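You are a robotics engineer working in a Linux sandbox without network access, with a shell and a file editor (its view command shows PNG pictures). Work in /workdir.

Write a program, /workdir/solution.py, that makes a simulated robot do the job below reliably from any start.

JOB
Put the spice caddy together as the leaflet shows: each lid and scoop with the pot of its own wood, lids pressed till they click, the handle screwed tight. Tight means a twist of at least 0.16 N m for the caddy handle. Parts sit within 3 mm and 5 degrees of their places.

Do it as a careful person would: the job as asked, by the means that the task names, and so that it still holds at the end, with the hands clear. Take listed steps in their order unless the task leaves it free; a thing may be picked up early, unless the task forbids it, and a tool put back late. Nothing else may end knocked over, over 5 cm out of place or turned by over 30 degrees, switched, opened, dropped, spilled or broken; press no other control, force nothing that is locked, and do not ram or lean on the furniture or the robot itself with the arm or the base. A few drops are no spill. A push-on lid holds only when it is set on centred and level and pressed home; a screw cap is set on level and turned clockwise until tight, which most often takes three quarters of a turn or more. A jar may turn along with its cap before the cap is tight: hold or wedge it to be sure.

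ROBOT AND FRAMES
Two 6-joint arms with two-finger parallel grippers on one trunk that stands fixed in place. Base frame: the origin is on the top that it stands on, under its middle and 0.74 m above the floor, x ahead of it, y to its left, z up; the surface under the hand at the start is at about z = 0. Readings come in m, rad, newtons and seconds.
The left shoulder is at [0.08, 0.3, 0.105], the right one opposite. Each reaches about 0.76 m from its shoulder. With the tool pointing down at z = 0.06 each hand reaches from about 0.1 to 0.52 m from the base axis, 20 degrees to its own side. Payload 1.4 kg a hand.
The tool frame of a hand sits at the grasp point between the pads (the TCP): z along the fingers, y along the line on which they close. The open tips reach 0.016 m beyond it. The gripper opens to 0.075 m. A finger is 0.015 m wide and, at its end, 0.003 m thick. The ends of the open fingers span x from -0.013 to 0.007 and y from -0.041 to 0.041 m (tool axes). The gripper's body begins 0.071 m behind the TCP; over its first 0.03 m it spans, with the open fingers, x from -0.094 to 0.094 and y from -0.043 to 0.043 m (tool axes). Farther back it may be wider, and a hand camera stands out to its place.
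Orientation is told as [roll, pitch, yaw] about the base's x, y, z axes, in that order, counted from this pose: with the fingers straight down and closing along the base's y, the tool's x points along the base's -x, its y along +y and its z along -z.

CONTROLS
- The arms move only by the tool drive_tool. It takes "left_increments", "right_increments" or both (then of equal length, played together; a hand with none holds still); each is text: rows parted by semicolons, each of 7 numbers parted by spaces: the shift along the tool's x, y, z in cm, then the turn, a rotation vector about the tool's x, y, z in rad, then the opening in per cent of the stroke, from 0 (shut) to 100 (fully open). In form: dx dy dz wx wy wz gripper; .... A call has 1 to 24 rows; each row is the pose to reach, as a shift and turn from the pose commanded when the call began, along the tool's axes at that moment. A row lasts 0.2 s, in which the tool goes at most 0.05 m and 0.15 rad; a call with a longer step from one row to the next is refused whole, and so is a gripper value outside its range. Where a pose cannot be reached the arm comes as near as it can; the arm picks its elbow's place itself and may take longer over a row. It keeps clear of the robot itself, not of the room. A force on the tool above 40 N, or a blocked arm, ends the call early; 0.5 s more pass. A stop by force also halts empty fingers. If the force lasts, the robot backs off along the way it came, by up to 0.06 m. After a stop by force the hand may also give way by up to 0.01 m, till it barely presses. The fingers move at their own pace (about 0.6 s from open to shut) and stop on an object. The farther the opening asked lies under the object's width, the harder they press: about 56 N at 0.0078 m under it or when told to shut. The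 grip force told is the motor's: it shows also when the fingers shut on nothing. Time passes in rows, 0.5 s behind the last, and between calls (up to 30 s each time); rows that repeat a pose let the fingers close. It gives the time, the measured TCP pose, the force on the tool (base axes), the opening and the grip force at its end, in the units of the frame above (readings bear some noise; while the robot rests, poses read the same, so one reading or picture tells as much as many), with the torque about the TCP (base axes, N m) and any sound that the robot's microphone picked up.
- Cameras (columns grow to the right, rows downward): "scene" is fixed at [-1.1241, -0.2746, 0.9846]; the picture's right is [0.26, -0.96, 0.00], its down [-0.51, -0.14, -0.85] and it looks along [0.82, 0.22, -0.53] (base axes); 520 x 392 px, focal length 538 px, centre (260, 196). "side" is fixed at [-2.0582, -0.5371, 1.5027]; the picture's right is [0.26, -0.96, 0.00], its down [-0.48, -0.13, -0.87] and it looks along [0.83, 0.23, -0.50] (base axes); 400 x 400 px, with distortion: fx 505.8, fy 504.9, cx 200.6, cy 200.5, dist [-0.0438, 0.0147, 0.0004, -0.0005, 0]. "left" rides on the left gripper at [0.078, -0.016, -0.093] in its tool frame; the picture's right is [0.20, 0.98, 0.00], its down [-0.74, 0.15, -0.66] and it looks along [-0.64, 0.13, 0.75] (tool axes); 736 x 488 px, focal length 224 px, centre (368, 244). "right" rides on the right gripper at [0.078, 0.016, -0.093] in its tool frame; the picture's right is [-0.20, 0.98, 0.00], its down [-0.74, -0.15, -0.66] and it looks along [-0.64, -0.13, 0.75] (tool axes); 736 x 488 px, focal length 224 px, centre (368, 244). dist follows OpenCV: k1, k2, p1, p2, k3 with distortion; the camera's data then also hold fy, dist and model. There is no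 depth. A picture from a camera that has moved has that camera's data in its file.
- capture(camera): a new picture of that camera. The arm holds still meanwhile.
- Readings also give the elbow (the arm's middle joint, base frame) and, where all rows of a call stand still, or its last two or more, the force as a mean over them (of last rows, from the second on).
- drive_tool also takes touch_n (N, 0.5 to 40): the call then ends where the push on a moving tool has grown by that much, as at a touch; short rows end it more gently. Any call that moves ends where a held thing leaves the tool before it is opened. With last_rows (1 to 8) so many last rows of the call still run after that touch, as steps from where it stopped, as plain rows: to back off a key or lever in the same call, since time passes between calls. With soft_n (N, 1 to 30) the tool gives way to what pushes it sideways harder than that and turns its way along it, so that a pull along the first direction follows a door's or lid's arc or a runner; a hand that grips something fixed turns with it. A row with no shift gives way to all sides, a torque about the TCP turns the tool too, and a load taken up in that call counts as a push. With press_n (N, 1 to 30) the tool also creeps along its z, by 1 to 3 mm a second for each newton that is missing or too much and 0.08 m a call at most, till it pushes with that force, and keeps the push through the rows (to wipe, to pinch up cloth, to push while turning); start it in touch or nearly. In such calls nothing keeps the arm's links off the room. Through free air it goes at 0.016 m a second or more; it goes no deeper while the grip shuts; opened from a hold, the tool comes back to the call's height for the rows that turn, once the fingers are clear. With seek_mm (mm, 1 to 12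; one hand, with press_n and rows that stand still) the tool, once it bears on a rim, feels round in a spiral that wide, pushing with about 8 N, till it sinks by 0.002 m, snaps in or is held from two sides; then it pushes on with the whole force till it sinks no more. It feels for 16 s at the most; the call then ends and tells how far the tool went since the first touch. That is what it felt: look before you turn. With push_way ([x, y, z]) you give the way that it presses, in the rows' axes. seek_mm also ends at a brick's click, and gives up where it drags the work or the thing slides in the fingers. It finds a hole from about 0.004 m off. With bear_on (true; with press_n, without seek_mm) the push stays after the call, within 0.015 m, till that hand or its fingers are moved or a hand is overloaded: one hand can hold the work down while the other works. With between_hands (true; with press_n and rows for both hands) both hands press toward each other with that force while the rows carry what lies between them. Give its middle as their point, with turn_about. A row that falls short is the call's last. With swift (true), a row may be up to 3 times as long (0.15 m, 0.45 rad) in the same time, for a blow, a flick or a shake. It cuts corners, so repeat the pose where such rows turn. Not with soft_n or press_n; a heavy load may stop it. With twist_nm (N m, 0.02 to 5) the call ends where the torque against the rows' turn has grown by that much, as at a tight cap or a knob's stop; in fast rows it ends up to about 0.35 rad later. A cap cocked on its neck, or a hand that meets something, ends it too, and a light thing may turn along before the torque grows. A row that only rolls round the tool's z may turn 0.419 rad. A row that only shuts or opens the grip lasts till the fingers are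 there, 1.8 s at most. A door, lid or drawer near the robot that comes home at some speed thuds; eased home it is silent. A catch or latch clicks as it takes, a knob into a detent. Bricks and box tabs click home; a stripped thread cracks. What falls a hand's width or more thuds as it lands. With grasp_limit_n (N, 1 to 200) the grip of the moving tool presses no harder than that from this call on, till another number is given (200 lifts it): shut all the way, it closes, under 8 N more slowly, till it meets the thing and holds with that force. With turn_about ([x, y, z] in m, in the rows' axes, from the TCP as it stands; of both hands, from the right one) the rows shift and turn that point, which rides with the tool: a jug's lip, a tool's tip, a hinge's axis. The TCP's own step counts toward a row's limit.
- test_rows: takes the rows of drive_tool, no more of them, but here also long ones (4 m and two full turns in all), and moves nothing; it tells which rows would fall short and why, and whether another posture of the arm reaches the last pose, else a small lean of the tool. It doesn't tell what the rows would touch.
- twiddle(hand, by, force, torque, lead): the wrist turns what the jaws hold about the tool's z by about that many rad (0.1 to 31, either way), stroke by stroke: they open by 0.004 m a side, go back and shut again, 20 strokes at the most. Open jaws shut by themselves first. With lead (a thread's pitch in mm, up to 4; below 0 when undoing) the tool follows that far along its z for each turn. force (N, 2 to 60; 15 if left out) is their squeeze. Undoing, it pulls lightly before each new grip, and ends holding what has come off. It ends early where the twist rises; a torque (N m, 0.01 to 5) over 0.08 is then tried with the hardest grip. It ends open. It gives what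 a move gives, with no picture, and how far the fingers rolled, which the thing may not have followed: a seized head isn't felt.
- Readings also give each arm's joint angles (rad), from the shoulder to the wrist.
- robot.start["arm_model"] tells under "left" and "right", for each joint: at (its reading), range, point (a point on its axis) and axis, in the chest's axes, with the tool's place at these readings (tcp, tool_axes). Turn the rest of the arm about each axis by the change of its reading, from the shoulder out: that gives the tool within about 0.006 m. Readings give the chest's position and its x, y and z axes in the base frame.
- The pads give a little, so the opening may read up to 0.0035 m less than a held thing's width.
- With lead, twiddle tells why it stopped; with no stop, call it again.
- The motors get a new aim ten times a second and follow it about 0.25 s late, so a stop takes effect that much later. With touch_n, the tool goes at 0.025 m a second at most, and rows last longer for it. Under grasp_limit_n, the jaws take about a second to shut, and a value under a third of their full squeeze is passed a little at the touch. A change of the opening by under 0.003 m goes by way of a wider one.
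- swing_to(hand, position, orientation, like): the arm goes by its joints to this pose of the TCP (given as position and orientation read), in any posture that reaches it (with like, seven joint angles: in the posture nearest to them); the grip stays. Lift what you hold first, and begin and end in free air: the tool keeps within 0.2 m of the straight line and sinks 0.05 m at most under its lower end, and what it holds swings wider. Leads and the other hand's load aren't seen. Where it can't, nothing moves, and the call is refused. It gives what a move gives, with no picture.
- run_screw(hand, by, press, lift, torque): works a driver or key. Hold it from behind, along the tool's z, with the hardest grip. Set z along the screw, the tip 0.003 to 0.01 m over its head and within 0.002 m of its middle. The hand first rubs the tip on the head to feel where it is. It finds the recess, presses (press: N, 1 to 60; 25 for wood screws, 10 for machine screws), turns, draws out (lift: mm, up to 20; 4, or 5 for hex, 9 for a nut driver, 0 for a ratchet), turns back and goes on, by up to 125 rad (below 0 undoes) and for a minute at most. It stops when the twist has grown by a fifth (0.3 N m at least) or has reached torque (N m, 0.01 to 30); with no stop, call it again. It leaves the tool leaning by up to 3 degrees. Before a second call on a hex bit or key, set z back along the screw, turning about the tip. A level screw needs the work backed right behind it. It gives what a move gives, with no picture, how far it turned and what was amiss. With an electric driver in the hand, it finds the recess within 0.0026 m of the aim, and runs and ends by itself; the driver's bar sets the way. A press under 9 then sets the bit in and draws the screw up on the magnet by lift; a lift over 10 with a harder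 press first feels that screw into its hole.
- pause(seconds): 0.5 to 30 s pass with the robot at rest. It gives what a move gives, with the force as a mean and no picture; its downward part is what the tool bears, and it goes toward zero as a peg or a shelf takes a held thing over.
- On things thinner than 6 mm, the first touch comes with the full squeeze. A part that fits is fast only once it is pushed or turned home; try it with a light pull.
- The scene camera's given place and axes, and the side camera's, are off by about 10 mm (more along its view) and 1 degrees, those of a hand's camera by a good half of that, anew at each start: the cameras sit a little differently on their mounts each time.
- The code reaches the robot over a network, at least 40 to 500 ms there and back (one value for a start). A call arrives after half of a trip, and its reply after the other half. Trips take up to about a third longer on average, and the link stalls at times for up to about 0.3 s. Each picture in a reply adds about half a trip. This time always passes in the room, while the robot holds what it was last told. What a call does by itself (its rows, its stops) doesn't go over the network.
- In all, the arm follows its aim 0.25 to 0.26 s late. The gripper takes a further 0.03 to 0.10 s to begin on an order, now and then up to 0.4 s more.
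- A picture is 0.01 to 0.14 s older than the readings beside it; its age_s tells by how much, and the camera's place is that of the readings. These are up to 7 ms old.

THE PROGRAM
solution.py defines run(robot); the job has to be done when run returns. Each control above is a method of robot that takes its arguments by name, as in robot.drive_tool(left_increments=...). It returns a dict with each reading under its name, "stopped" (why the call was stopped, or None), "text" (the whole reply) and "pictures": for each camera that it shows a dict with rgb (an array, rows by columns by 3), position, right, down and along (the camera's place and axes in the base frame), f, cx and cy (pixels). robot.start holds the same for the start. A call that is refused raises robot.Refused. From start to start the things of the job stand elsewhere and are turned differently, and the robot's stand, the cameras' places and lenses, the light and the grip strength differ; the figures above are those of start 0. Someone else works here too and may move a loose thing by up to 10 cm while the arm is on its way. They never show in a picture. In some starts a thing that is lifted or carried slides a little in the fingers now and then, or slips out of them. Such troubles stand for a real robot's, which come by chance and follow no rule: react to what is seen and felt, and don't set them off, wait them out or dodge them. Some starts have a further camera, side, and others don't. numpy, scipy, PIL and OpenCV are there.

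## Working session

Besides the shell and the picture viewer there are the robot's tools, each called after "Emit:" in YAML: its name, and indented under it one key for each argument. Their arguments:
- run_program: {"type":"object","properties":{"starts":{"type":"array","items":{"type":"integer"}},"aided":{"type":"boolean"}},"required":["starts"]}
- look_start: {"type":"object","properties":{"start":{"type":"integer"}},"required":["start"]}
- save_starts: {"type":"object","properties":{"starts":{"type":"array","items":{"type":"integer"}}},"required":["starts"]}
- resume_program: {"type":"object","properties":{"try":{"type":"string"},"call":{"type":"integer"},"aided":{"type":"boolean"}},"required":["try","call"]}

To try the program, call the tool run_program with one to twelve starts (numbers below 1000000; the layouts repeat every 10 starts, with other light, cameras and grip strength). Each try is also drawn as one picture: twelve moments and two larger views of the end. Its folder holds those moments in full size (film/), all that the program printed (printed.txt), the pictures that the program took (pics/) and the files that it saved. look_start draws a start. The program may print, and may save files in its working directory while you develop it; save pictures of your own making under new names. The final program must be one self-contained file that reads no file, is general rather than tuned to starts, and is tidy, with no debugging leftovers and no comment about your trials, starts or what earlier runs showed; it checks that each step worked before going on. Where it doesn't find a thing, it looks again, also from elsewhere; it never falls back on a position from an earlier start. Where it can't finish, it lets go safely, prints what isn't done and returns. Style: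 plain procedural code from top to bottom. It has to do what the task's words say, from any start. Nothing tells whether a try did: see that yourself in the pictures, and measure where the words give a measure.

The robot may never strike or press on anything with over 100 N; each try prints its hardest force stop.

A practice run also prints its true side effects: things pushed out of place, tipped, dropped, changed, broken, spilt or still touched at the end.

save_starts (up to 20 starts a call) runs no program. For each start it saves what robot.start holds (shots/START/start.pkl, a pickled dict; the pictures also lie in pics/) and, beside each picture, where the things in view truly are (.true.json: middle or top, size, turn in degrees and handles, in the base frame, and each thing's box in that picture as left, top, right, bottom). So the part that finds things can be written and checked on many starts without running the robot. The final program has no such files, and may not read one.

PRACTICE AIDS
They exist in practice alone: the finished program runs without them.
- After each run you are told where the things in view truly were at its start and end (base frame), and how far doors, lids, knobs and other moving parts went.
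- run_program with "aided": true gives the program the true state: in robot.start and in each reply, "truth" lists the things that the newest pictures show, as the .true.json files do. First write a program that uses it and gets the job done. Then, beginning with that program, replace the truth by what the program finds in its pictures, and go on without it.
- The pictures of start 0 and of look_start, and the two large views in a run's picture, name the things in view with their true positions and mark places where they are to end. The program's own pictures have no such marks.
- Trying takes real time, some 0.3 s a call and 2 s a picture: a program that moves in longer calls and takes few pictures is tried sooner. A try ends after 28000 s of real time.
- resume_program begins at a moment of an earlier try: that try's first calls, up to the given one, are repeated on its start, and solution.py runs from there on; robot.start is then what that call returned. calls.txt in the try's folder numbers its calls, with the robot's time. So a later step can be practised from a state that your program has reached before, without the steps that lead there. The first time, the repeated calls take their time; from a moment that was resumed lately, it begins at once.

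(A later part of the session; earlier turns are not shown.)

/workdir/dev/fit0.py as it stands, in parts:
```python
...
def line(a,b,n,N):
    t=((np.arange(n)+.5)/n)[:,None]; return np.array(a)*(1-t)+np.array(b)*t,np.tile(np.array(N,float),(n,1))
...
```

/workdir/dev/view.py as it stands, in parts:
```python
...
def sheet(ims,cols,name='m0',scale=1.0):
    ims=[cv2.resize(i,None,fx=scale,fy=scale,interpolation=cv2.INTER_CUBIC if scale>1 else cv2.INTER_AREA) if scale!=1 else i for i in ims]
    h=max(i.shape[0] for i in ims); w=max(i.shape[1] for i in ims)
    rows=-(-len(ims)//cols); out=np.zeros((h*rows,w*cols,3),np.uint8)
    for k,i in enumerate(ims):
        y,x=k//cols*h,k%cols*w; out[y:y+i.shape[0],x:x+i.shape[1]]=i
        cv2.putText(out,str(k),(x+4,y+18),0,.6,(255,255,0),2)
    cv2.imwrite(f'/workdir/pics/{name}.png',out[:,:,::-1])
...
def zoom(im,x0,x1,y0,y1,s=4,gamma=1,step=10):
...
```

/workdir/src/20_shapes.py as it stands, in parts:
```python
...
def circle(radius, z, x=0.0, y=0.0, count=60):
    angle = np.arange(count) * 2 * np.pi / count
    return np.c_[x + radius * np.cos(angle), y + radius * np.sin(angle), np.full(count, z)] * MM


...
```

```bash
cd /workdir; cat solution.py; cat dev/fit0.py dev/cal0.py dev/fing0.py; cat runs/005_start4/calls.txt | cut -c1-200 | head -80; ls runs/005_start4
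```

```text
import sys; sys.path.insert(0,'/workdir/dev')
from lib import *
d=np.radians
def run(robot):
    b=Bot(robot)
    def views(h,name,lst):
        for yaw,pt,fwd,z in lst:
            c=np.array(truth(b,name)['centre']); R=tool(d(yaw),d(pt))
            p=np.r_[c[:2]+fwd*np.array([np.cos(d(yaw)),np.sin(d(yaw))]),z]
            if not ok(ik(h,p,R)): print('skip',name,yaw,pt); continue
            b.move(h,p,R,hold=2); b.cap(h,name)
    try:
        # right: ash scoop and lids
        b.move('right',[.42,-.25,.1])
        views('right','ash spice scoop',[(0,0,.04,.06),(0,0,0,.04),(60,0,.04,.05),(-60,0,.04,.05),(28,20,0,.04),(28,45,0,.05),(28,45,-.03,.04)])
        b.rel('right',[0,0,.05])
        views('right','ash pot lid',[(25,45,0,.08),(25,45,-.01,.04)])
        b.rel('right',[0,0,.05])
        views('right','ash pot lid',[(25,0,.02,.07),(25,0,0,.05)])
        c=np.array(truth(b,'ash pot lid')['centre'])
        b.move('right',[c[0],c[1],.028],hold=2); b.cap('right','ash pot lid')
        r=b.grip('right',0); print(r['text']); b.cap('right','ash pot lid')
        b.rel('right',[0,0,.1]); b.cap('right','held lid')
        b.move('right',[.3,-.02,.14],tool(d(0),0)); b.cap('right','held lid')
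        # left: handle and pots
        b.move('left',[.22,.5,.15])
        b.move('left',[.25,.44,.15],tool(d(35),0),hold=2); b.cap('left','caddy handle')
        b.move('left',[.29,.46,.16],tool(d(35),0),hold=2); b.cap('left','caddy handle')
        b.move('left',[.27,.45,.16],tool(d(35),d(20)),hold=2); b.cap('left','caddy handle')
        b.move('left',[.33,.36,.16],tool(d(0),d(20)),hold=2)
        b.move('left',[.36,.36,.14],tool(d(90),d(10)),hold=2); b.cap('left','ash spice pot')
        b.move('left',[.37,.42,.08],tool(d(70),d(10)),hold=2); b.cap('left','ash spice pot')
        b.move('left',[.37,.40,.07],tool(d(60),d(40)),hold=2); b.cap('left','ash spice pot')
        b.move('left',[.33,.36,.16],tool(d(0),d(20)),hold=2)
        b.move('left',[.28,.14,.16],tool(d(-50),d(20)),hold=2); b.cap('left','x')
        b.move('left',[.29,.10,.15],tool(d(-65),d(45)),hold=2); b.cap('left','under lid')
        b.move('left',[.29,.07,.09],tool(d(-65),d(45)),hold=2); b.cap('left','under lid')
        b.cap('scene')
    finally: b.save()
from view import *
from lib import *
from scipy.optimize import least_squares
def T(R,p): M=np.eye(4); M[:3,:3]=R; M[:3,3]=p; return M
def ex(v): return T(Ro.from_rotvec(v[3:]).as_matrix(),v[:3])
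def lg(M): return np.r_[M[:3,3],Ro.from_matrix(M[:3,:3]).as_rotvec()]
inv=np.linalg.inv
def orth(R): u,_,v=np.linalg.svd(R); return u@v
def camT(p): return T(orth(camR(p)),p['position'])
def pj(p,M,X):
    c=X@M[:3,:3].T+M[:3,3]; return c[:,:2]/np.maximum(c[:,2:],1e-3)*p['f']+[p['cx']-.5,p['cy']-.5]
def circ(c,r,n=48,a0=0,a1=2*np.pi):
    a=a0+(np.arange(n)+.5)/n*(a1-a0); N=np.c_[np.cos(a),np.sin(a),0*a]; return np.array(c)+r*N,N
def line(a,b,n,N):
    t=((np.arange(n)+.5)/n)[:,None]; return np.array(a)*(1-t)+np.array(b)*t,np.tile(np.array(N,float),(n,1))
def rrect(cx,cy,a,b,r,z,n=20):
    o=[line((cx-a+r,cy+b,z),(cx+a-r,cy+b,z),2*n,(0,1,0)),line((cx-a+r,cy-b,z),(cx+a-r,cy-b,z),2*n,(0,-1,0)),line((cx+a,cy-b+r,z),(cx+a,cy+b-r,z),n,(1,0,0)),line((cx-a,cy-b+r,z),(cx-a,cy+b-r,z),n,(-1,0,0))]
    if r>.003:
        for k,(sx,sy) in enumerate([(1,1),(-1,1),(-1,-1),(1,-1)]): o.append(circ((cx+sx*(a-r),cy+sy*(b-r),z),r,4,k*np.pi/2,(k+1)*np.pi/2))
    return np.vstack([x[0] for x in o]),np.vstack([x[1] for x in o])
G0=dict(b=.0845,cr=.012,th=.02,sx=.08,sy=.046,r0=.029,r1=.0265,r2=.024,sd=.008,qx=.08,qy=-.056,qa=.036,qb=.017,ux=0,uy=-.005,ur=.004,uh=.014)
def board(g):
    "z=0 at the top; kinds: outward normal N in plane"
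    o=[(*rrect(0,0,.125,g['b'],g['cr'],0),'top'),(*rrect(0,0,.125,g['b'],g['cr'],-g['th']),'bot')]
    for k in range(3):
        o.append((*circ(((k-1)*g['sx'],g['sy'],0),g['r%d'%k]),'rim'))
        o.append((*circ(((k-1)*g['sx'],g['sy'],-g['sd']),g['r%d'%k]),'floor'))
        o.append((*rrect((k-1)*g['qx'],g['qy'],g['qa'],g['qb'],.002,0,6),'slot'))
    o.append((*circ((g['ux'],g['uy'],g['uh']),g['ur'],12),'stud'))
    return np.vstack([x[0] for x in o]),np.vstack([x[1] for x in o]),np.concatenate([[x[2]]*len(x[0]) for x in o])
def search(img,u,n,w,pol):
    t=np.arange(-w-1,w+1.01,.5); tg=np.c_[-n[:,1],n[:,0]]
    pr=0
    for s in (-1,0,1):
        P=(u[:,None]+t[None,:,None]*n[:,None]+s*tg[:,None]).astype(np.float32)
        pr=pr+cv2.remap(img,P[...,0],P[...,1],cv2.INTER_CUBIC,borderMode=cv2.BORDER_REPLICATE)/3
    g=pr[:,2:]-pr[:,:-2]; t=t[1:-1]
    e=np.einsum('ijk,ik->ij',g,pol); e=np.where((np.abs(pol).sum(1)==0)[:,None],np.linalg.norm(g,axis=2)/1.7,e)
    k=np.argmax((e*np.exp(-.5*(t/w/1.2)**2))[:,1:-1],1)+1; i=np.arange(len(u))
    a,b,c=e[i,k-1],e[i,k],e[i,k+1]
    d=np.clip(.5*(a-c)/np.minimum(a-2*b+c,-1e-6),-1,1)
    return t[k]+.5*d,np.where((b>=a)&(b>=c),b,0)
def meas(p,M,g,w):
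    X,N,K=board(g); C=inv(M)[:3,3]; V=C-X; V/=np.linalg.norm(V,axis=1)[:,None]; face=(V*N).sum(1)
    u=pj(p,M,X); tg=pj(p,M,X+1e-4*np.c_[-N[:,1],N[:,0],0*N[:,0]])-u; n=np.c_[tg[:,1],-tg[:,0]]; n/=np.linalg.norm(n,axis=1)[:,None]
    n*=np.sign(((pj(p,M,X+1e-4*N)-u)*n).sum(1))[:,None]
    img=p['rgb'].astype(np.float32)
    pol=np.zeros((len(X),3)); L=np.ones(3)/3
    vis=(u[:,0]>4)&(u[:,0]<731)&(u[:,1]>4)&(u[:,1]<483)
    pol[(K=='top')&(face<0)]=[-1,0,1]; pol[(K=='top')&(face>=0)]=-L; vis&=~((K=='top')&(face>0)&(face<.12))
    pol[K=='bot']=[-1,0,1]; vis&=~((K=='bot')&(face<.15))
    pol[K=='rim']=L; pol[K=='floor']=-L; vis&=~((K=='floor')&(face>-.35)); vis&=~((K=='rim')&(face<0)&(face>-.25))
    pol[K=='slot']=L; vis&=~((K=='slot')&(face<0)&(face>-.5))
    pol[K=='stud']=0
    if w>3: vis&=(K!='slot')&(K!='floor')&(K!='stud')
    r=p['rgb'].astype(int); dark=cv2.dilate(((r.max(2)<70)&(np.abs(r[...,0]-r[...,2])<10)).astype(np.uint8),np.ones((7,7)))
    dark=cv2.dilate(cv2.morphologyEx(((r.max(2)<70)&(np.abs(r[...,0]-r[...,2])<10)).astype(np.uint8),cv2.MORPH_OPEN,np.ones((4,4))),np.ones((9,9)))
    ui=np.clip(u.round().astype(int),0,[735,487]); vis&=dark[ui[:,1],ui[:,0]]==0
    d,e=search(img,u,n,w,pol); vis&=e>4
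    return np.nonzero(vis)[0],(u+d[:,None]*n)[vis],n[vis],np.minimum(e[vis]/20,1)**.5
def fitpose(p,M,g):
    for w in (25,15,10,6,4,3,2):
        i,u,n,e=meas(p,M,g,w); X=board(g)[0][i]
        s=least_squares(lambda v:((pj(p,M@ex(v),X)-u)*n).sum(1)*e,np.zeros(6),loss='cauchy',f_scale=w/6,x_scale=[.01]*3+[.05]*3)
        M=M@ex(s.x)
    return M,np.median(np.abs(s.fun)),len(i)
def trueB(r,th=.02):
    t=[t for t in r['truth'] if t['name']=='caddy board'][0]; return T(Rz(np.radians(t['yaw'])),[*t['centre'][:2],th])
def draw(p,M,X,sc=2,col=(0,255,0),im=None):
    if im is None: im=cv2.resize(p['rgb'],None,fx=sc,fy=sc,interpolation=cv2.INTER_CUBIC)
    for u in (pj(p,M,X)+.5)*sc-.5:
        if abs(u).max()<1e4: cv2.circle(im,(int(u[0]*16),int(u[1]*16)),12,col,-1,cv2.LINE_AA,4)
    return im
if __name__=='__main__':
    c=[r for r in caps('004_start4') if r['tag']=='board']; P=[r['pictures']['left'] for r in c]
    g=dict(G0); Ms=[]
    for r,p in zip(c,P):
        M,e,n=fitpose(p,inv(camT(p))@trueB(r),g); Ms.append(M); print(round(e,2),n,end='; ')
    keys=list(g)
    for w in (3,3,2,2):
        ms=[meas(p,M,g,w) for p,M in zip(P,Ms)]
        def f(v):
            X=board(dict(zip(keys,v)))[0]; v=v[len(keys):].reshape(-1,6)
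            return np.concatenate([((pj(p,M@ex(x),X[i])-u)*n).sum(1)*e for p,M,x,(i,u,n,e) in zip(P,Ms,v,ms)])
        s=least_squares(f,np.r_[list(g.values()),np.zeros(6*len(P))],loss='cauchy',f_scale=.4,x_scale=.01,max_nfev=15)
        g=dict(zip(keys,s.x)); Ms=[M@ex(x) for M,x in zip(Ms,s.x[len(keys):].reshape(-1,6))]
        print({k:round(float(v)*1000,2) for k,v in g.items()},np.median(np.abs(s.fun)))
    for r,p,M in zip(c,P,Ms):
        Tc=trueB(r,g['th'])@inv(M); Pp,R=pose(r['state'],'left'); Tt=T(R,Pp); E=inv(Tt)@Tc@inv(camT(p))@Tt; v=lg(E)
        print((R@v[:3]*1000).round(1),np.degrees(R@v[3:]).round(1),'tool',(v[:3]*1000).round(1),np.degrees(v[3:]).round(1),joints(r['state'],'left'))
    sheet([draw(P[k],Ms[k],board(g)[0])[::-1,::-1][330:,200:1400] for k in (10,13,9,12)],2,scale=.85)
    pickle.dump((g,Ms),open('board0.pkl','wb'))
from fit0 import *
c=[r for r in caps('004_start4') if r['tag']=='board']; P=[r['pictures']['left'] for r in c]
g,Ms=pickle.load(open('board0.pkl','rb'))
def toolT(st,h): p,R=pose(st,h); return T(R,p)
mounts=[lg(inv(toolT(r['state'],'left'))@camT(p)) for r,p in zip(c,P)]
print(np.mean(mounts,0),np.std(mounts,0))
Q=[ik('left',*pose(r['state'],'left')) for r in c]
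print(np.array(Q)-[joints(r['state'],'left') for r in c])
mount=ex(np.mean(mounts,0))
def torq(h,q):
    p,R,pts=fk(h,q); s=SIDE[h]; A=Rz(-s*q[0]); y=A[:,1]
    ms=[(1.3,(pts[0]+pts[1])/2,1),(1.0,(pts[1]+pts[2])/2,2),(.45,(pts[2]+pts[3])/2,3),(.9,pts[3]+R@[0,0,.05],5)]
    B=A@Ry(q[1]+q[2]+q[3]-np.pi)
    ax=[None,y,y,y,B[:,0]*s,-R[:,2]*s]; o=[None,pts[0],pts[1],pts[2],pts[3],pts[3]]
    return np.array([0]+[sum(np.cross(x-o[j],[0,0,-9.81*m])@ax[j] for m,x,k in ms if k>=j) for j in range(1,6)])
def f(v,sag):
    o=[]
    for r,q,M in zip(c,Q,Ms):
        dq=v[:6]+(v[18:24]*torq('left',q) if sag else 0)
        p,R,_=fk('left',q+dq); B=trueB(r)
        B=B@ex(np.r_[v[12:14] if r['state']['time_s']<36 else v[14:16],0,0,0,v[16]])
        e=lg(inv(B)@T(R,p)@mount@ex(v[6:12])@M); o+=[e[:3]/.0005,e[3:]/.002]
    return np.concatenate(o+[v[:6]/.04,v[6:9]/.005,v[9:12]/.01,v[12:16]/.0003,v[16:18]/.005,v[18:24]/.01])
for sag in (0,1):
    s=least_squares(f,np.zeros(24),args=(sag,),x_scale=.01); v=s.x
    print('dq',np.degrees(v[:6]),'mount',v[6:9]*1000,np.degrees(v[9:12]),'board',v[12:17]*1000,'sag',v[18:],s.cost)
    print((s.fun[:84].reshape(-1,6)*([.5]*3+[np.degrees(.002)]*3)).round(2))
print([torq('left',q) for q in Q[:3]])
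from fit0 import *
log=pickle.load(open('../runs/003_start4/log.pkl','rb'))
def toolT(st,h): p,R=pose(st,h); return T(R,p)
MN={}
for h in SIDE:
    ms=[]
    for s in range(20):
        d=pickle.load(open(f'../shots/{s}/start.pkl','rb')); ms.append(lg(inv(toolT(d,h))@camT(d['pictures'][h])))
    print(h,np.mean(ms,0),np.std(ms,0)); MN[h]=ex(np.mean(ms,0)); print(MN[h])
pts=dict(tipo=(1,920,48,744,81),tipi=(1,905,52,728,84),knee=(1,1012,152,803,186),sh=(1,1394,420,1060,457),cor=(1,1460,506,1092,539),itop=(1,1197,533,855,563),pad=(1,1138,447,826,478),
 ltip=(-1,440,128,604,102),lknee=(-1,372,245,552,220),lsh=(-1,158,497,385,477),ltop=(-1,48,712,322,698),lpad=(-1,297,533,554,505),lrear=(-1,468,170,625,145))
p=dict(f=224.1,cx=368,cy=244); M=inv(MN['right'])
for k,(s,*u) in pts.items():
    u=np.array(u).reshape(2,2)/3.6+[189.5,194.5]
    r=least_squares(lambda X:(pj(p,M,X+np.array([[0,s*.03755,0],[0,s*.0095,0]]))-u).ravel(),np.zeros(3)); print(k,(r.x*1000).round(1),r.fun.round(1))
1 1.2 s drive_tool
2 3.2 s drive_tool
3 3.8 s capture
4 5.8 s drive_tool
5 6.2 s capture
6 9.6 s drive_tool
7 10.0 s capture
8 15.2 s drive_tool
9 15.7 s capture
10 20.1 s drive_tool
11 20.6 s capture
12 22.9 s drive_tool
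13 23.4 s capture
14 25.4 s drive_tool
15 25.9 s capture
16 27.5 s drive_tool
17 29.8 s drive_tool
18 30.3 s capture
19 32.3 s drive_tool
20 32.7 s capture
21 34.4 s drive_tool
22 37.3 s drive_tool
23 37.8 s capture
24 39.6 s drive_tool
25 40.1 s capture
26 41.9 s drive_tool
27 42.3 s capture
28 44.5 s drive_tool
29 45.0 s capture
30 47.0 s drive_tool
31 47.4 s capture
32 50.5 s drive_tool
33 51.0 s capture
34 52.4 s drive_tool
35 54.9 s drive_tool
36 55.4 s capture
37 57.4 s drive_tool
38 57.8 s capture
39 60.0 s drive_tool
40 60.5 s capture
41 63.2 s drive_tool
42 67.5 s drive_tool
43 68.0 s capture
44 70.2 s drive_tool
45 70.6 s capture
46 73.2 s drive_tool
47 73.6 s capture
48 77.2 s drive_tool
49 80.1 s drive_tool
50 80.6 s capture
51 83.1 s drive_tool
52 83.6 s capture
53 85.8 s drive_tool
54 86.2 s capture
55 86.9 s capture
calls.txt
film
film.png
log.pkl
pics
printed.txt
solution.py
```

View /workdir/start0/pics/000_left.png

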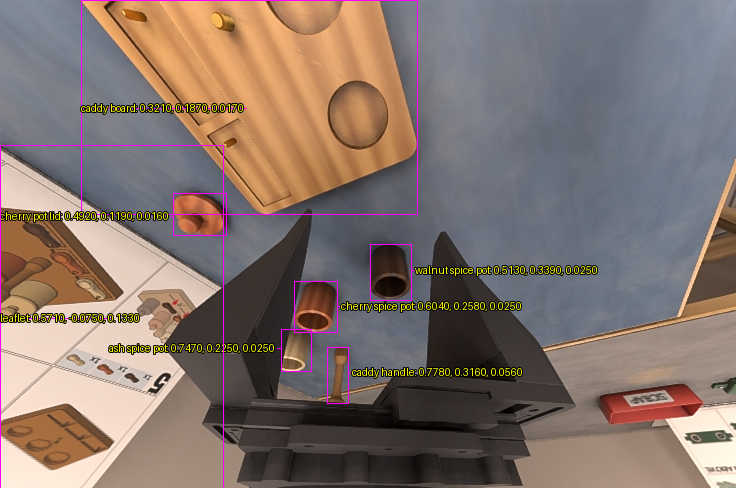

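View /workdir/start0/pics/000_scene.png

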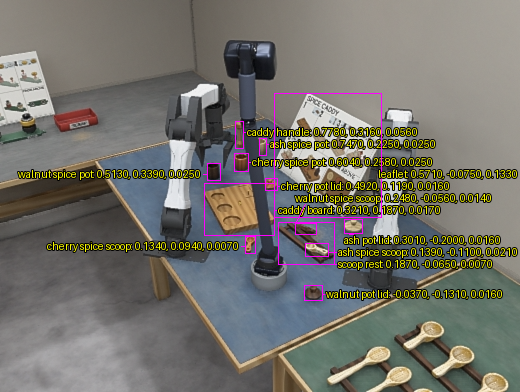

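```bash
cd /workdir/dev; cat > layouts.py <<'E'
import json,glob,numpy as np,cv2
from view import sheet
def layout(s):
    d={}
    for f in glob.glob(f'/workdir/shots/{s}/**/*.true.json',recursive=True):
        j=json.load(open(f))
        for t in (j if isinstance(j,list) else j.get('things',[])): d[t['name']]=t
    return d
if __name__=='__main__':
    ims=[]
    for s in range(10):
        d={**layout(s+10),**layout(s)}
        im=np.full((400,480,3),230,np.uint8); P=lambda x,y:(int(280-y*380),int(340-x*380))
        for c in ((0,0,.055),(.06,.3,.06),(.06,-.3,.06)): cv2.circle(im,P(*c[:2]),int(c[2]*380),(0,0,0),1)
        for y in (.3,-.3): cv2.circle(im,P(.06,y),int(.44*380),(160,160,160),1)
        for n,t in d.items():
            x,y,_=t['centre']; a=np.radians(t.get('yaw',0)); sx,sy=np.array(t['size'][:2])/2
            col=(200,180,60) if 'ash' in n else (220,60,30) if 'cherry' in n else (60,30,0) if 'walnut' in n else (0,100,200)
            if 'pot' in n or 'handle' in n: cv2.circle(im,P(x,y),int(sx*380),col,-1 if 'lid' not in n else 2)
            else:
                R=np.array([[np.cos(a),-np.sin(a)],[np.sin(a),np.cos(a)]]); q=np.array([[sx,sy],[-sx,sy],[-sx,-sy],[sx,-sy]])@R.T+[x,y]
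                cv2.polylines(im,[np.array([P(*p) for p in q])],True,col,1); cv2.line(im,P(x,y),P(*(R@[sx,0]+[x,y])),col,2)
                if 'board' in n:
                    for k in (-1,0,1): cv2.circle(im,P(*(R@[k*.08,.046]+[x,y])),9,col,1)
        ims.append(im); print(s,len(d),sorted(set(n for n in d if not any(k in n for k in('pot','scoop','caddy','leaflet')))))
    sheet(ims,4,'m0')
E
python layouts.py; cat ../shots/0/pics/*scene.true.json | head -c 1800
```

```text
0 13 []
1 15 ['oiled spoon']
2 15 ['oiled spoon']
3 13 []
4 15 ['oiled spoon']
5 15 ['oiled spoon']
6 15 ['oiled spoon']
7 15 ['oiled spoon']
8 13 []
9 15 ['oiled spoon']
{"time_s": 0.0, "things": [{"name": "caddy board", "centre": [0.321, 0.187, 0.017], "size": [0.25, 0.169, 0.034], "yaw": 35.0, "tilt": 0, "foot_top_z": [0.0, 0.034], "box": [204, 183, 274, 235]}, {"name": "ash spice pot", "centre": [0.747, 0.225, 0.025], "size": [0.056, 0.056, 0.05], "yaw": 57.0, "tilt": 0, "foot_top_z": [0.0, 0.05], "box": [259, 138, 266, 155]}, {"name": "ash spice scoop", "centre": [0.139, -0.11, 0.021], "size": [0.069, 0.03, 0.014], "yaw": 76.0, "tilt": 0, "foot_top_z": [0.014, 0.028], "box": [305, 243, 328, 256]}, {"name": "cherry spice pot", "centre": [0.604, 0.258, 0.025], "size": [0.051, 0.051, 0.05], "yaw": 50.0, "tilt": 0, "foot_top_z": [0.0, 0.05], "box": [234, 153, 248, 171]}, {"name": "cherry spice scoop", "centre": [0.134, 0.094, 0.007], "size": [0.069, 0.03, 0.014], "yaw": 5.0, "tilt": 0, "foot_top_z": [0.0, 0.014], "box": [245, 236, 255, 253]}, {"name": "walnut spice pot", "centre": [0.513, 0.339, 0.025], "size": [0.046, 0.046, 0.05], "yaw": -159.0, "tilt": 0, "foot_top_z": [0.0, 0.05], "box": [207, 163, 220, 180]}, {"name": "walnut spice scoop", "centre": [0.248, -0.056, 0.014], "size": [0.069, 0.03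, 0.014], "yaw": -103.0, "tilt": 30, "foot_top_z": [-0.007, 0.035], "box": [295, 223, 316, 234]}, {"name": "ash pot lid", "centre": [0.301, -0.2, 0.016], "size": [0.056, 0.056, 0.032], "yaw": -40.0, "tilt": 0, "foot_top_z": [0.0, 0.032], "box": [344, 219, 362, 233]}, {"name": "cherry pot lid", "centre": [0.492, 0.119, 0.016], "size": [0.051, 0.051, 0.032], "yaw": -145.0, "tilt": 0, "foot_top_z": [0.0, 0.032], "box": [265, 178, 277, 190]}, {"name": "walnut pot lid", "centre": [-0.037, -0.131, 0.016], "size": [0.046, 0.046, 0.032], "yaw": 59.0, "tilt": 0, "foot_top_z": [0.0, 0.032], "box": [304, 285, 322, 300]}, {"name": "caddy handle", "centre"
```

View /workdir/pics/m0.png

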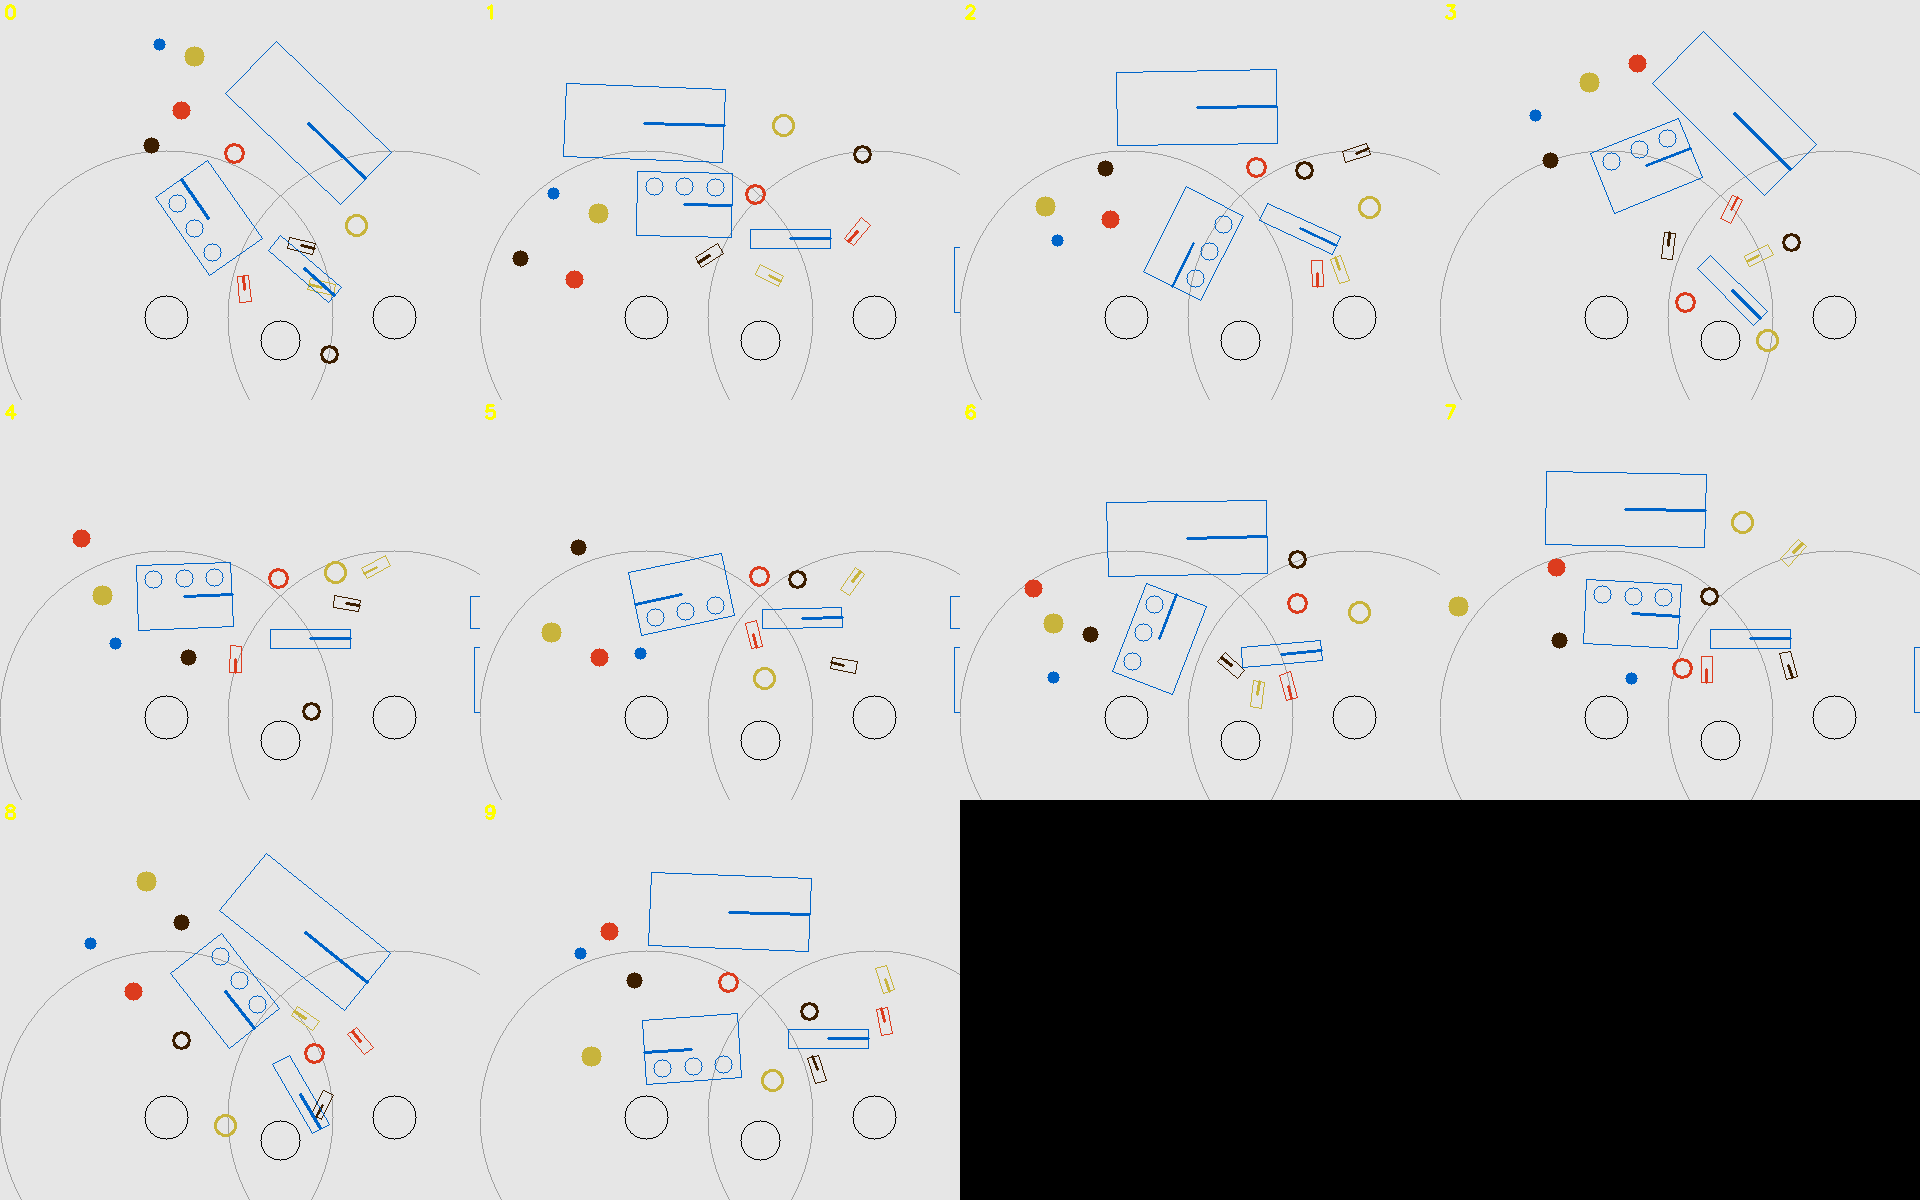

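```bash
cd /workdir/dev; python - <<'E'
from layouts import *
import pickle
for s in (4,5,14,15,1):
    d=layout(s); print(s,[(n,t['centre'],t['size'],t['yaw']) for n,t in d.items() if 'leaf' in n or 'rest' in n or 'oiled' in n])
print({(n,tuple(t['size'])) for s in range(20) for n,t in layout(s).items()})
for s in range(0,20):
    d=pickle.load(open(f'../shots/{s}/start.pkl','rb')); print(s,d['left_position'],d['right_position'],d['left_opening'],d['pictures']['left']['f'],d['pictures']['right']['f'])
E
python fing0.py; python - <<'E'
import sys; sys.path.insert(0,'/workdir/dev')
from view import *
d=pickle.load(open('/workdir/shots/2/start.pkl','rb'))
sheet([zoom(d['pictures']['right']['rgb'],140,570,190,488,4,.5)],1)
E
```

```text
4 [('oiled scoop', [0.341, -0.634, 0.024], [0.114, 0.049, 0.02], 0.0), ('scoop rest', [0.266, -0.08, 0.007], [0.21, 0.051, 0.014], -90.0), ('oiled spoon', [0.158, -0.531, 0.02], [0.172, 0.04, 0.012], 0.0), ('oiled scoop rest', [0.336, -0.635, 0.007], [0.27, 0.085, 0.014], -90.0)]
5 [('scoop rest', [0.321, -0.111, 0.007], [0.21, 0.051, 0.014], -89.0), ('oiled scoop', [0.341, -0.634, 0.024], [0.114, 0.049, 0.02], 0.0), ('oiled spoon', [0.158, -0.531, 0.02], [0.172, 0.04, 0.012], 0.0), ('oiled scoop rest', [0.336, -0.635, 0.007], [0.27, 0.085, 0.014], -90.0)]
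14 [('oiled scoop', [0.341, -0.634, 0.024], [0.114, 0.049, 0.02], 0.0), ('scoop rest', [0.266, -0.08, 0.007], [0.21, 0.051, 0.014], -90.0), ('oiled spoon', [0.158, -0.531, 0.02], [0.172, 0.04, 0.012], 0.0), ('oiled scoop rest', [0.336, -0.635, 0.007], [0.27, 0.085, 0.014], -90.0)]
15 [('scoop rest', [0.321, -0.111, 0.007], [0.21, 0.051, 0.014], -89.0), ('oiled scoop', [0.341, -0.634, 0.024], [0.114, 0.049, 0.02], 0.0), ('oiled spoon', [0.158, -0.531, 0.02], [0.172, 0.04, 0.012], 0.0), ('oiled scoop rest', [0.336, -0.635, 0.007], [0.27, 0.085, 0.014], -90.0)]
1 [('leaflet', [0.571, 0.304, 0.133], [0.42, 0.193, 0.265], -92.0), ('oiled scoop', [0.341, -0.634, 0.024], [0.114, 0.049, 0.02], 0.0), ('scoop rest', [0.266, -0.08, 0.007], [0.21, 0.051, 0.014], -90.0), ('oiled spoon', [0.158, -0.531, 0.02], [0.172, 0.04, 0.012], 0.0)]
{('walnut spice pot', (0.046, 0.046, 0.05)), ('scoop rest', (0.21, 0.051, 0.014)), ('oiled spoon', (0.172, 0.04, 0.012)), ('oiled scoop', (0.114, 0.049, 0.02)), ('cherry spice pot', (0.051, 0.051, 0.05)), ('caddy board', (0.25, 0.169, 0.034)), ('cherry pot lid', (0.051, 0.051, 0.032)), ('oiled scoop rest', (0.27, 0.085, 0.014)), ('walnut spice scoop', (0.069, 0.03, 0.014)), ('walnut pot lid', (0.046, 0.046, 0.032)), ('ash spice scoop', (0.069, 0.03, 0.014)), ('ash spice pot', (0.056, 0.056, 0.05)), ('leaflet', (0.42, 0.193, 0.265)), ('caddy handle', (0.032, 0.032, 0.112)), ('ash pot lid', (0.056, 0.056, 0.032)), ('cherry spice scoop', (0.069, 0.03, 0.014))}
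0 [0.3971, 0.2954, 0.1249] [0.3039, -0.2956, 0.1271] 0.0753 224.1 224.1
1 [0.3969, 0.2952, 0.1271] [0.3969, -0.2953, 0.1243] 0.0751 224.1 224.1
2 [0.3954, 0.2955, 0.1148] [0.3985, -0.2957, 0.1234] 0.075 224.1 224.1
3 [0.3959, 0.2957, 0.1244] [0.3054, -0.2962, 0.1271] 0.075 224.1 224.1
4 [0.2189, 0.5127, 0.1269] [0.3969, -0.2962, 0.1245] 0.0749 224.1 224.1
5 [0.2435, 0.4933, 0.1203] [0.397, -0.296, 0.1244] 0.0749 224.1 224.1
6 [0.3965, 0.2952, 0.114] [0.398, -0.2959, 0.1239] 0.0752 224.1 224.1
7 [0.3958, 0.2959, 0.1312] [0.396, -0.2958, 0.1277] 0.075 224.1 224.1
8 [0.3965, 0.2956, 0.1226] [0.3045, -0.2964, 0.1267] 0.075 224.1 224.1
9 [0.2573, 0.4801, 0.1269] [0.3971, -0.2953, 0.1243] 0.0752 224.1 224.1
10 [0.3972, 0.2955, 0.1251] [0.304, -0.2957, 0.1275] 0.0751 224.1 224.1
11 [0.3969, 0.2953, 0.1274] [0.3969, -0.2953, 0.1244] 0.0752 224.1 224.1
12 [0.396, 0.2955, 0.1152] [0.3985, -0.2955, 0.1238] 0.0748 224.1 224.1
13 [0.396, 0.296, 0.1246] [0.3054, -0.2963, 0.1272] 0.075 224.1 224.1
14 [0.218, 0.513, 0.1269] [0.3967, -0.296, 0.1243] 0.0752 224.1 224.1
15 [0.2437, 0.4938, 0.1208] [0.3971, -0.2961, 0.1247] 0.0748 224.1 224.1
16 [0.3964, 0.2955, 0.1138] [0.3979, -0.2959, 0.124] 0.0748 224.1 224.1
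17 [0.3961, 0.2959, 0.1309] [0.396, -0.2959, 0.1273] 0.0752 224.1 224.1
18 [0.3964, 0.2956, 0.1225] [0.3046, -0.2964, 0.1267] 0.075 224.1 224.1
19 [0.2569, 0.4804, 0.1266] [0.3974, -0.2955, 0.1244] 0.0748 224.1 224.1
left [ 0.0774 -0.0161 -0.094  -0.5993 -0.488   1.3039] [0.0001 0.0002 0.0002 0.0011 0.0011 0.0011]
[[ 0.2028 -0.7386 -0.6429  0.0774]
 [ 0.9792  0.153   0.1331 -0.0161]
 [ 0.     -0.6565  0.7543 -0.094 ]
 [ 0.      0.      0.      1.    ]]
right [ 0.0773  0.0158 -0.0937 -0.5152 -0.6323  1.6899] [0.0007 0.0005 0.0002 0.0017 0.0011 0.001 ]
[[-0.2029 -0.7385 -0.643   0.0773]
 [ 0.9792 -0.1532 -0.1329  0.0158]
 [-0.0003 -0.6566  0.7542 -0.0937]
 [ 0.      0.      0.      1.    ]]
tipo [ 1.1  7.7 15.8] [ 0.1  0.4 -0.1 -0.4]
tipi [ 1.7  5.1 14.6] [ 0.   0.3 -0.  -0.3]
knee [-0.4 13.3 -9.7] [ 0.   0.3 -0.1 -0.3]
sh [  2.3  30.4 -54.4] [ 0.   0.4 -0.  -0.4]
cor [  2.8  30.  -62.3] [ 0.  0. -0. -0.]
itop [  2.9  10.1 -62.6] [-0. -0.  0.  0.]
pad [  2.9   9.  -54.6] [-0.  -0.1  0.   0.1]
ltip [ 3.5  3.9 13. ] [ 0.   0.3 -0.  -0.3]
lknee [-0.3 -4.  -9. ] [ 0.   0.3 -0.  -0.3]
lsh [  0.8 -19.7 -47.7] [ 0.1  0.7 -0.1 -0.7]
ltop [  1.7 -19.8 -69.5] [ 0.1  0.9 -0.1 -0.8]
lpad [  2.4   0.9 -54.2] [-0.  -0.2  0.   0.2]
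lrear [-6.3  5.3 13.2] [ 0.   0.1 -0.  -0.1]
```

View /workdir/pics/m0.png

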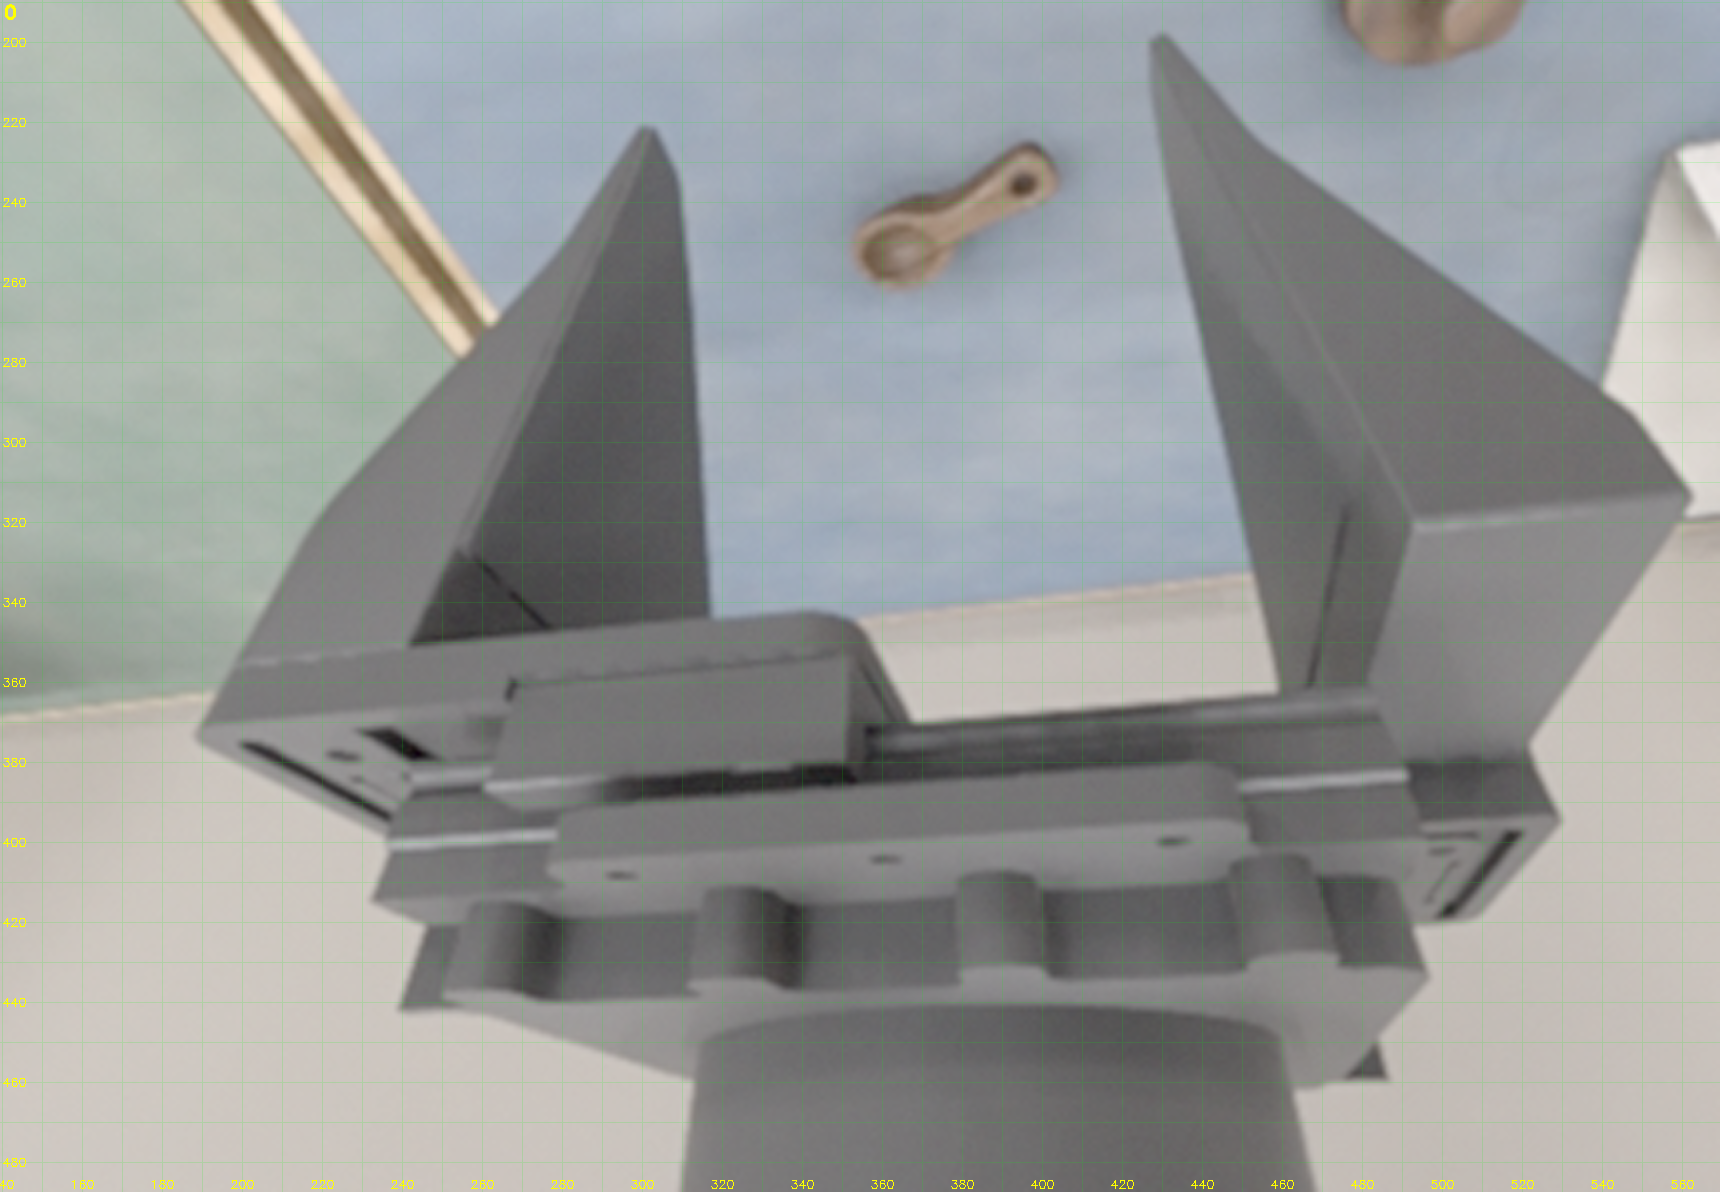

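```bash
cd /workdir/dev; python - <<'E'
from view import *
ims=[]
for s in (4,5):
    d=pickle.load(open(f'/workdir/shots/{s}/start.pkl','rb')); ims+=[d['pictures']['scene']['rgb'],d['pictures']['right']['rgb'][::-1,::-1].copy()]
sheet(ims,2)
E
grep -l leaflet ../shots/[45]/pics/*.true.json ../shots/1[45]/pics/*.true.json; ls ../shots/4/pics
```

```text
000_left.json
000_left.png
000_left.true.json
000_right.json
000_right.png
000_right.true.json
000_scene.json
000_scene.png
000_scene.true.json
000_side.json
000_side.png
000_side.true.json
```

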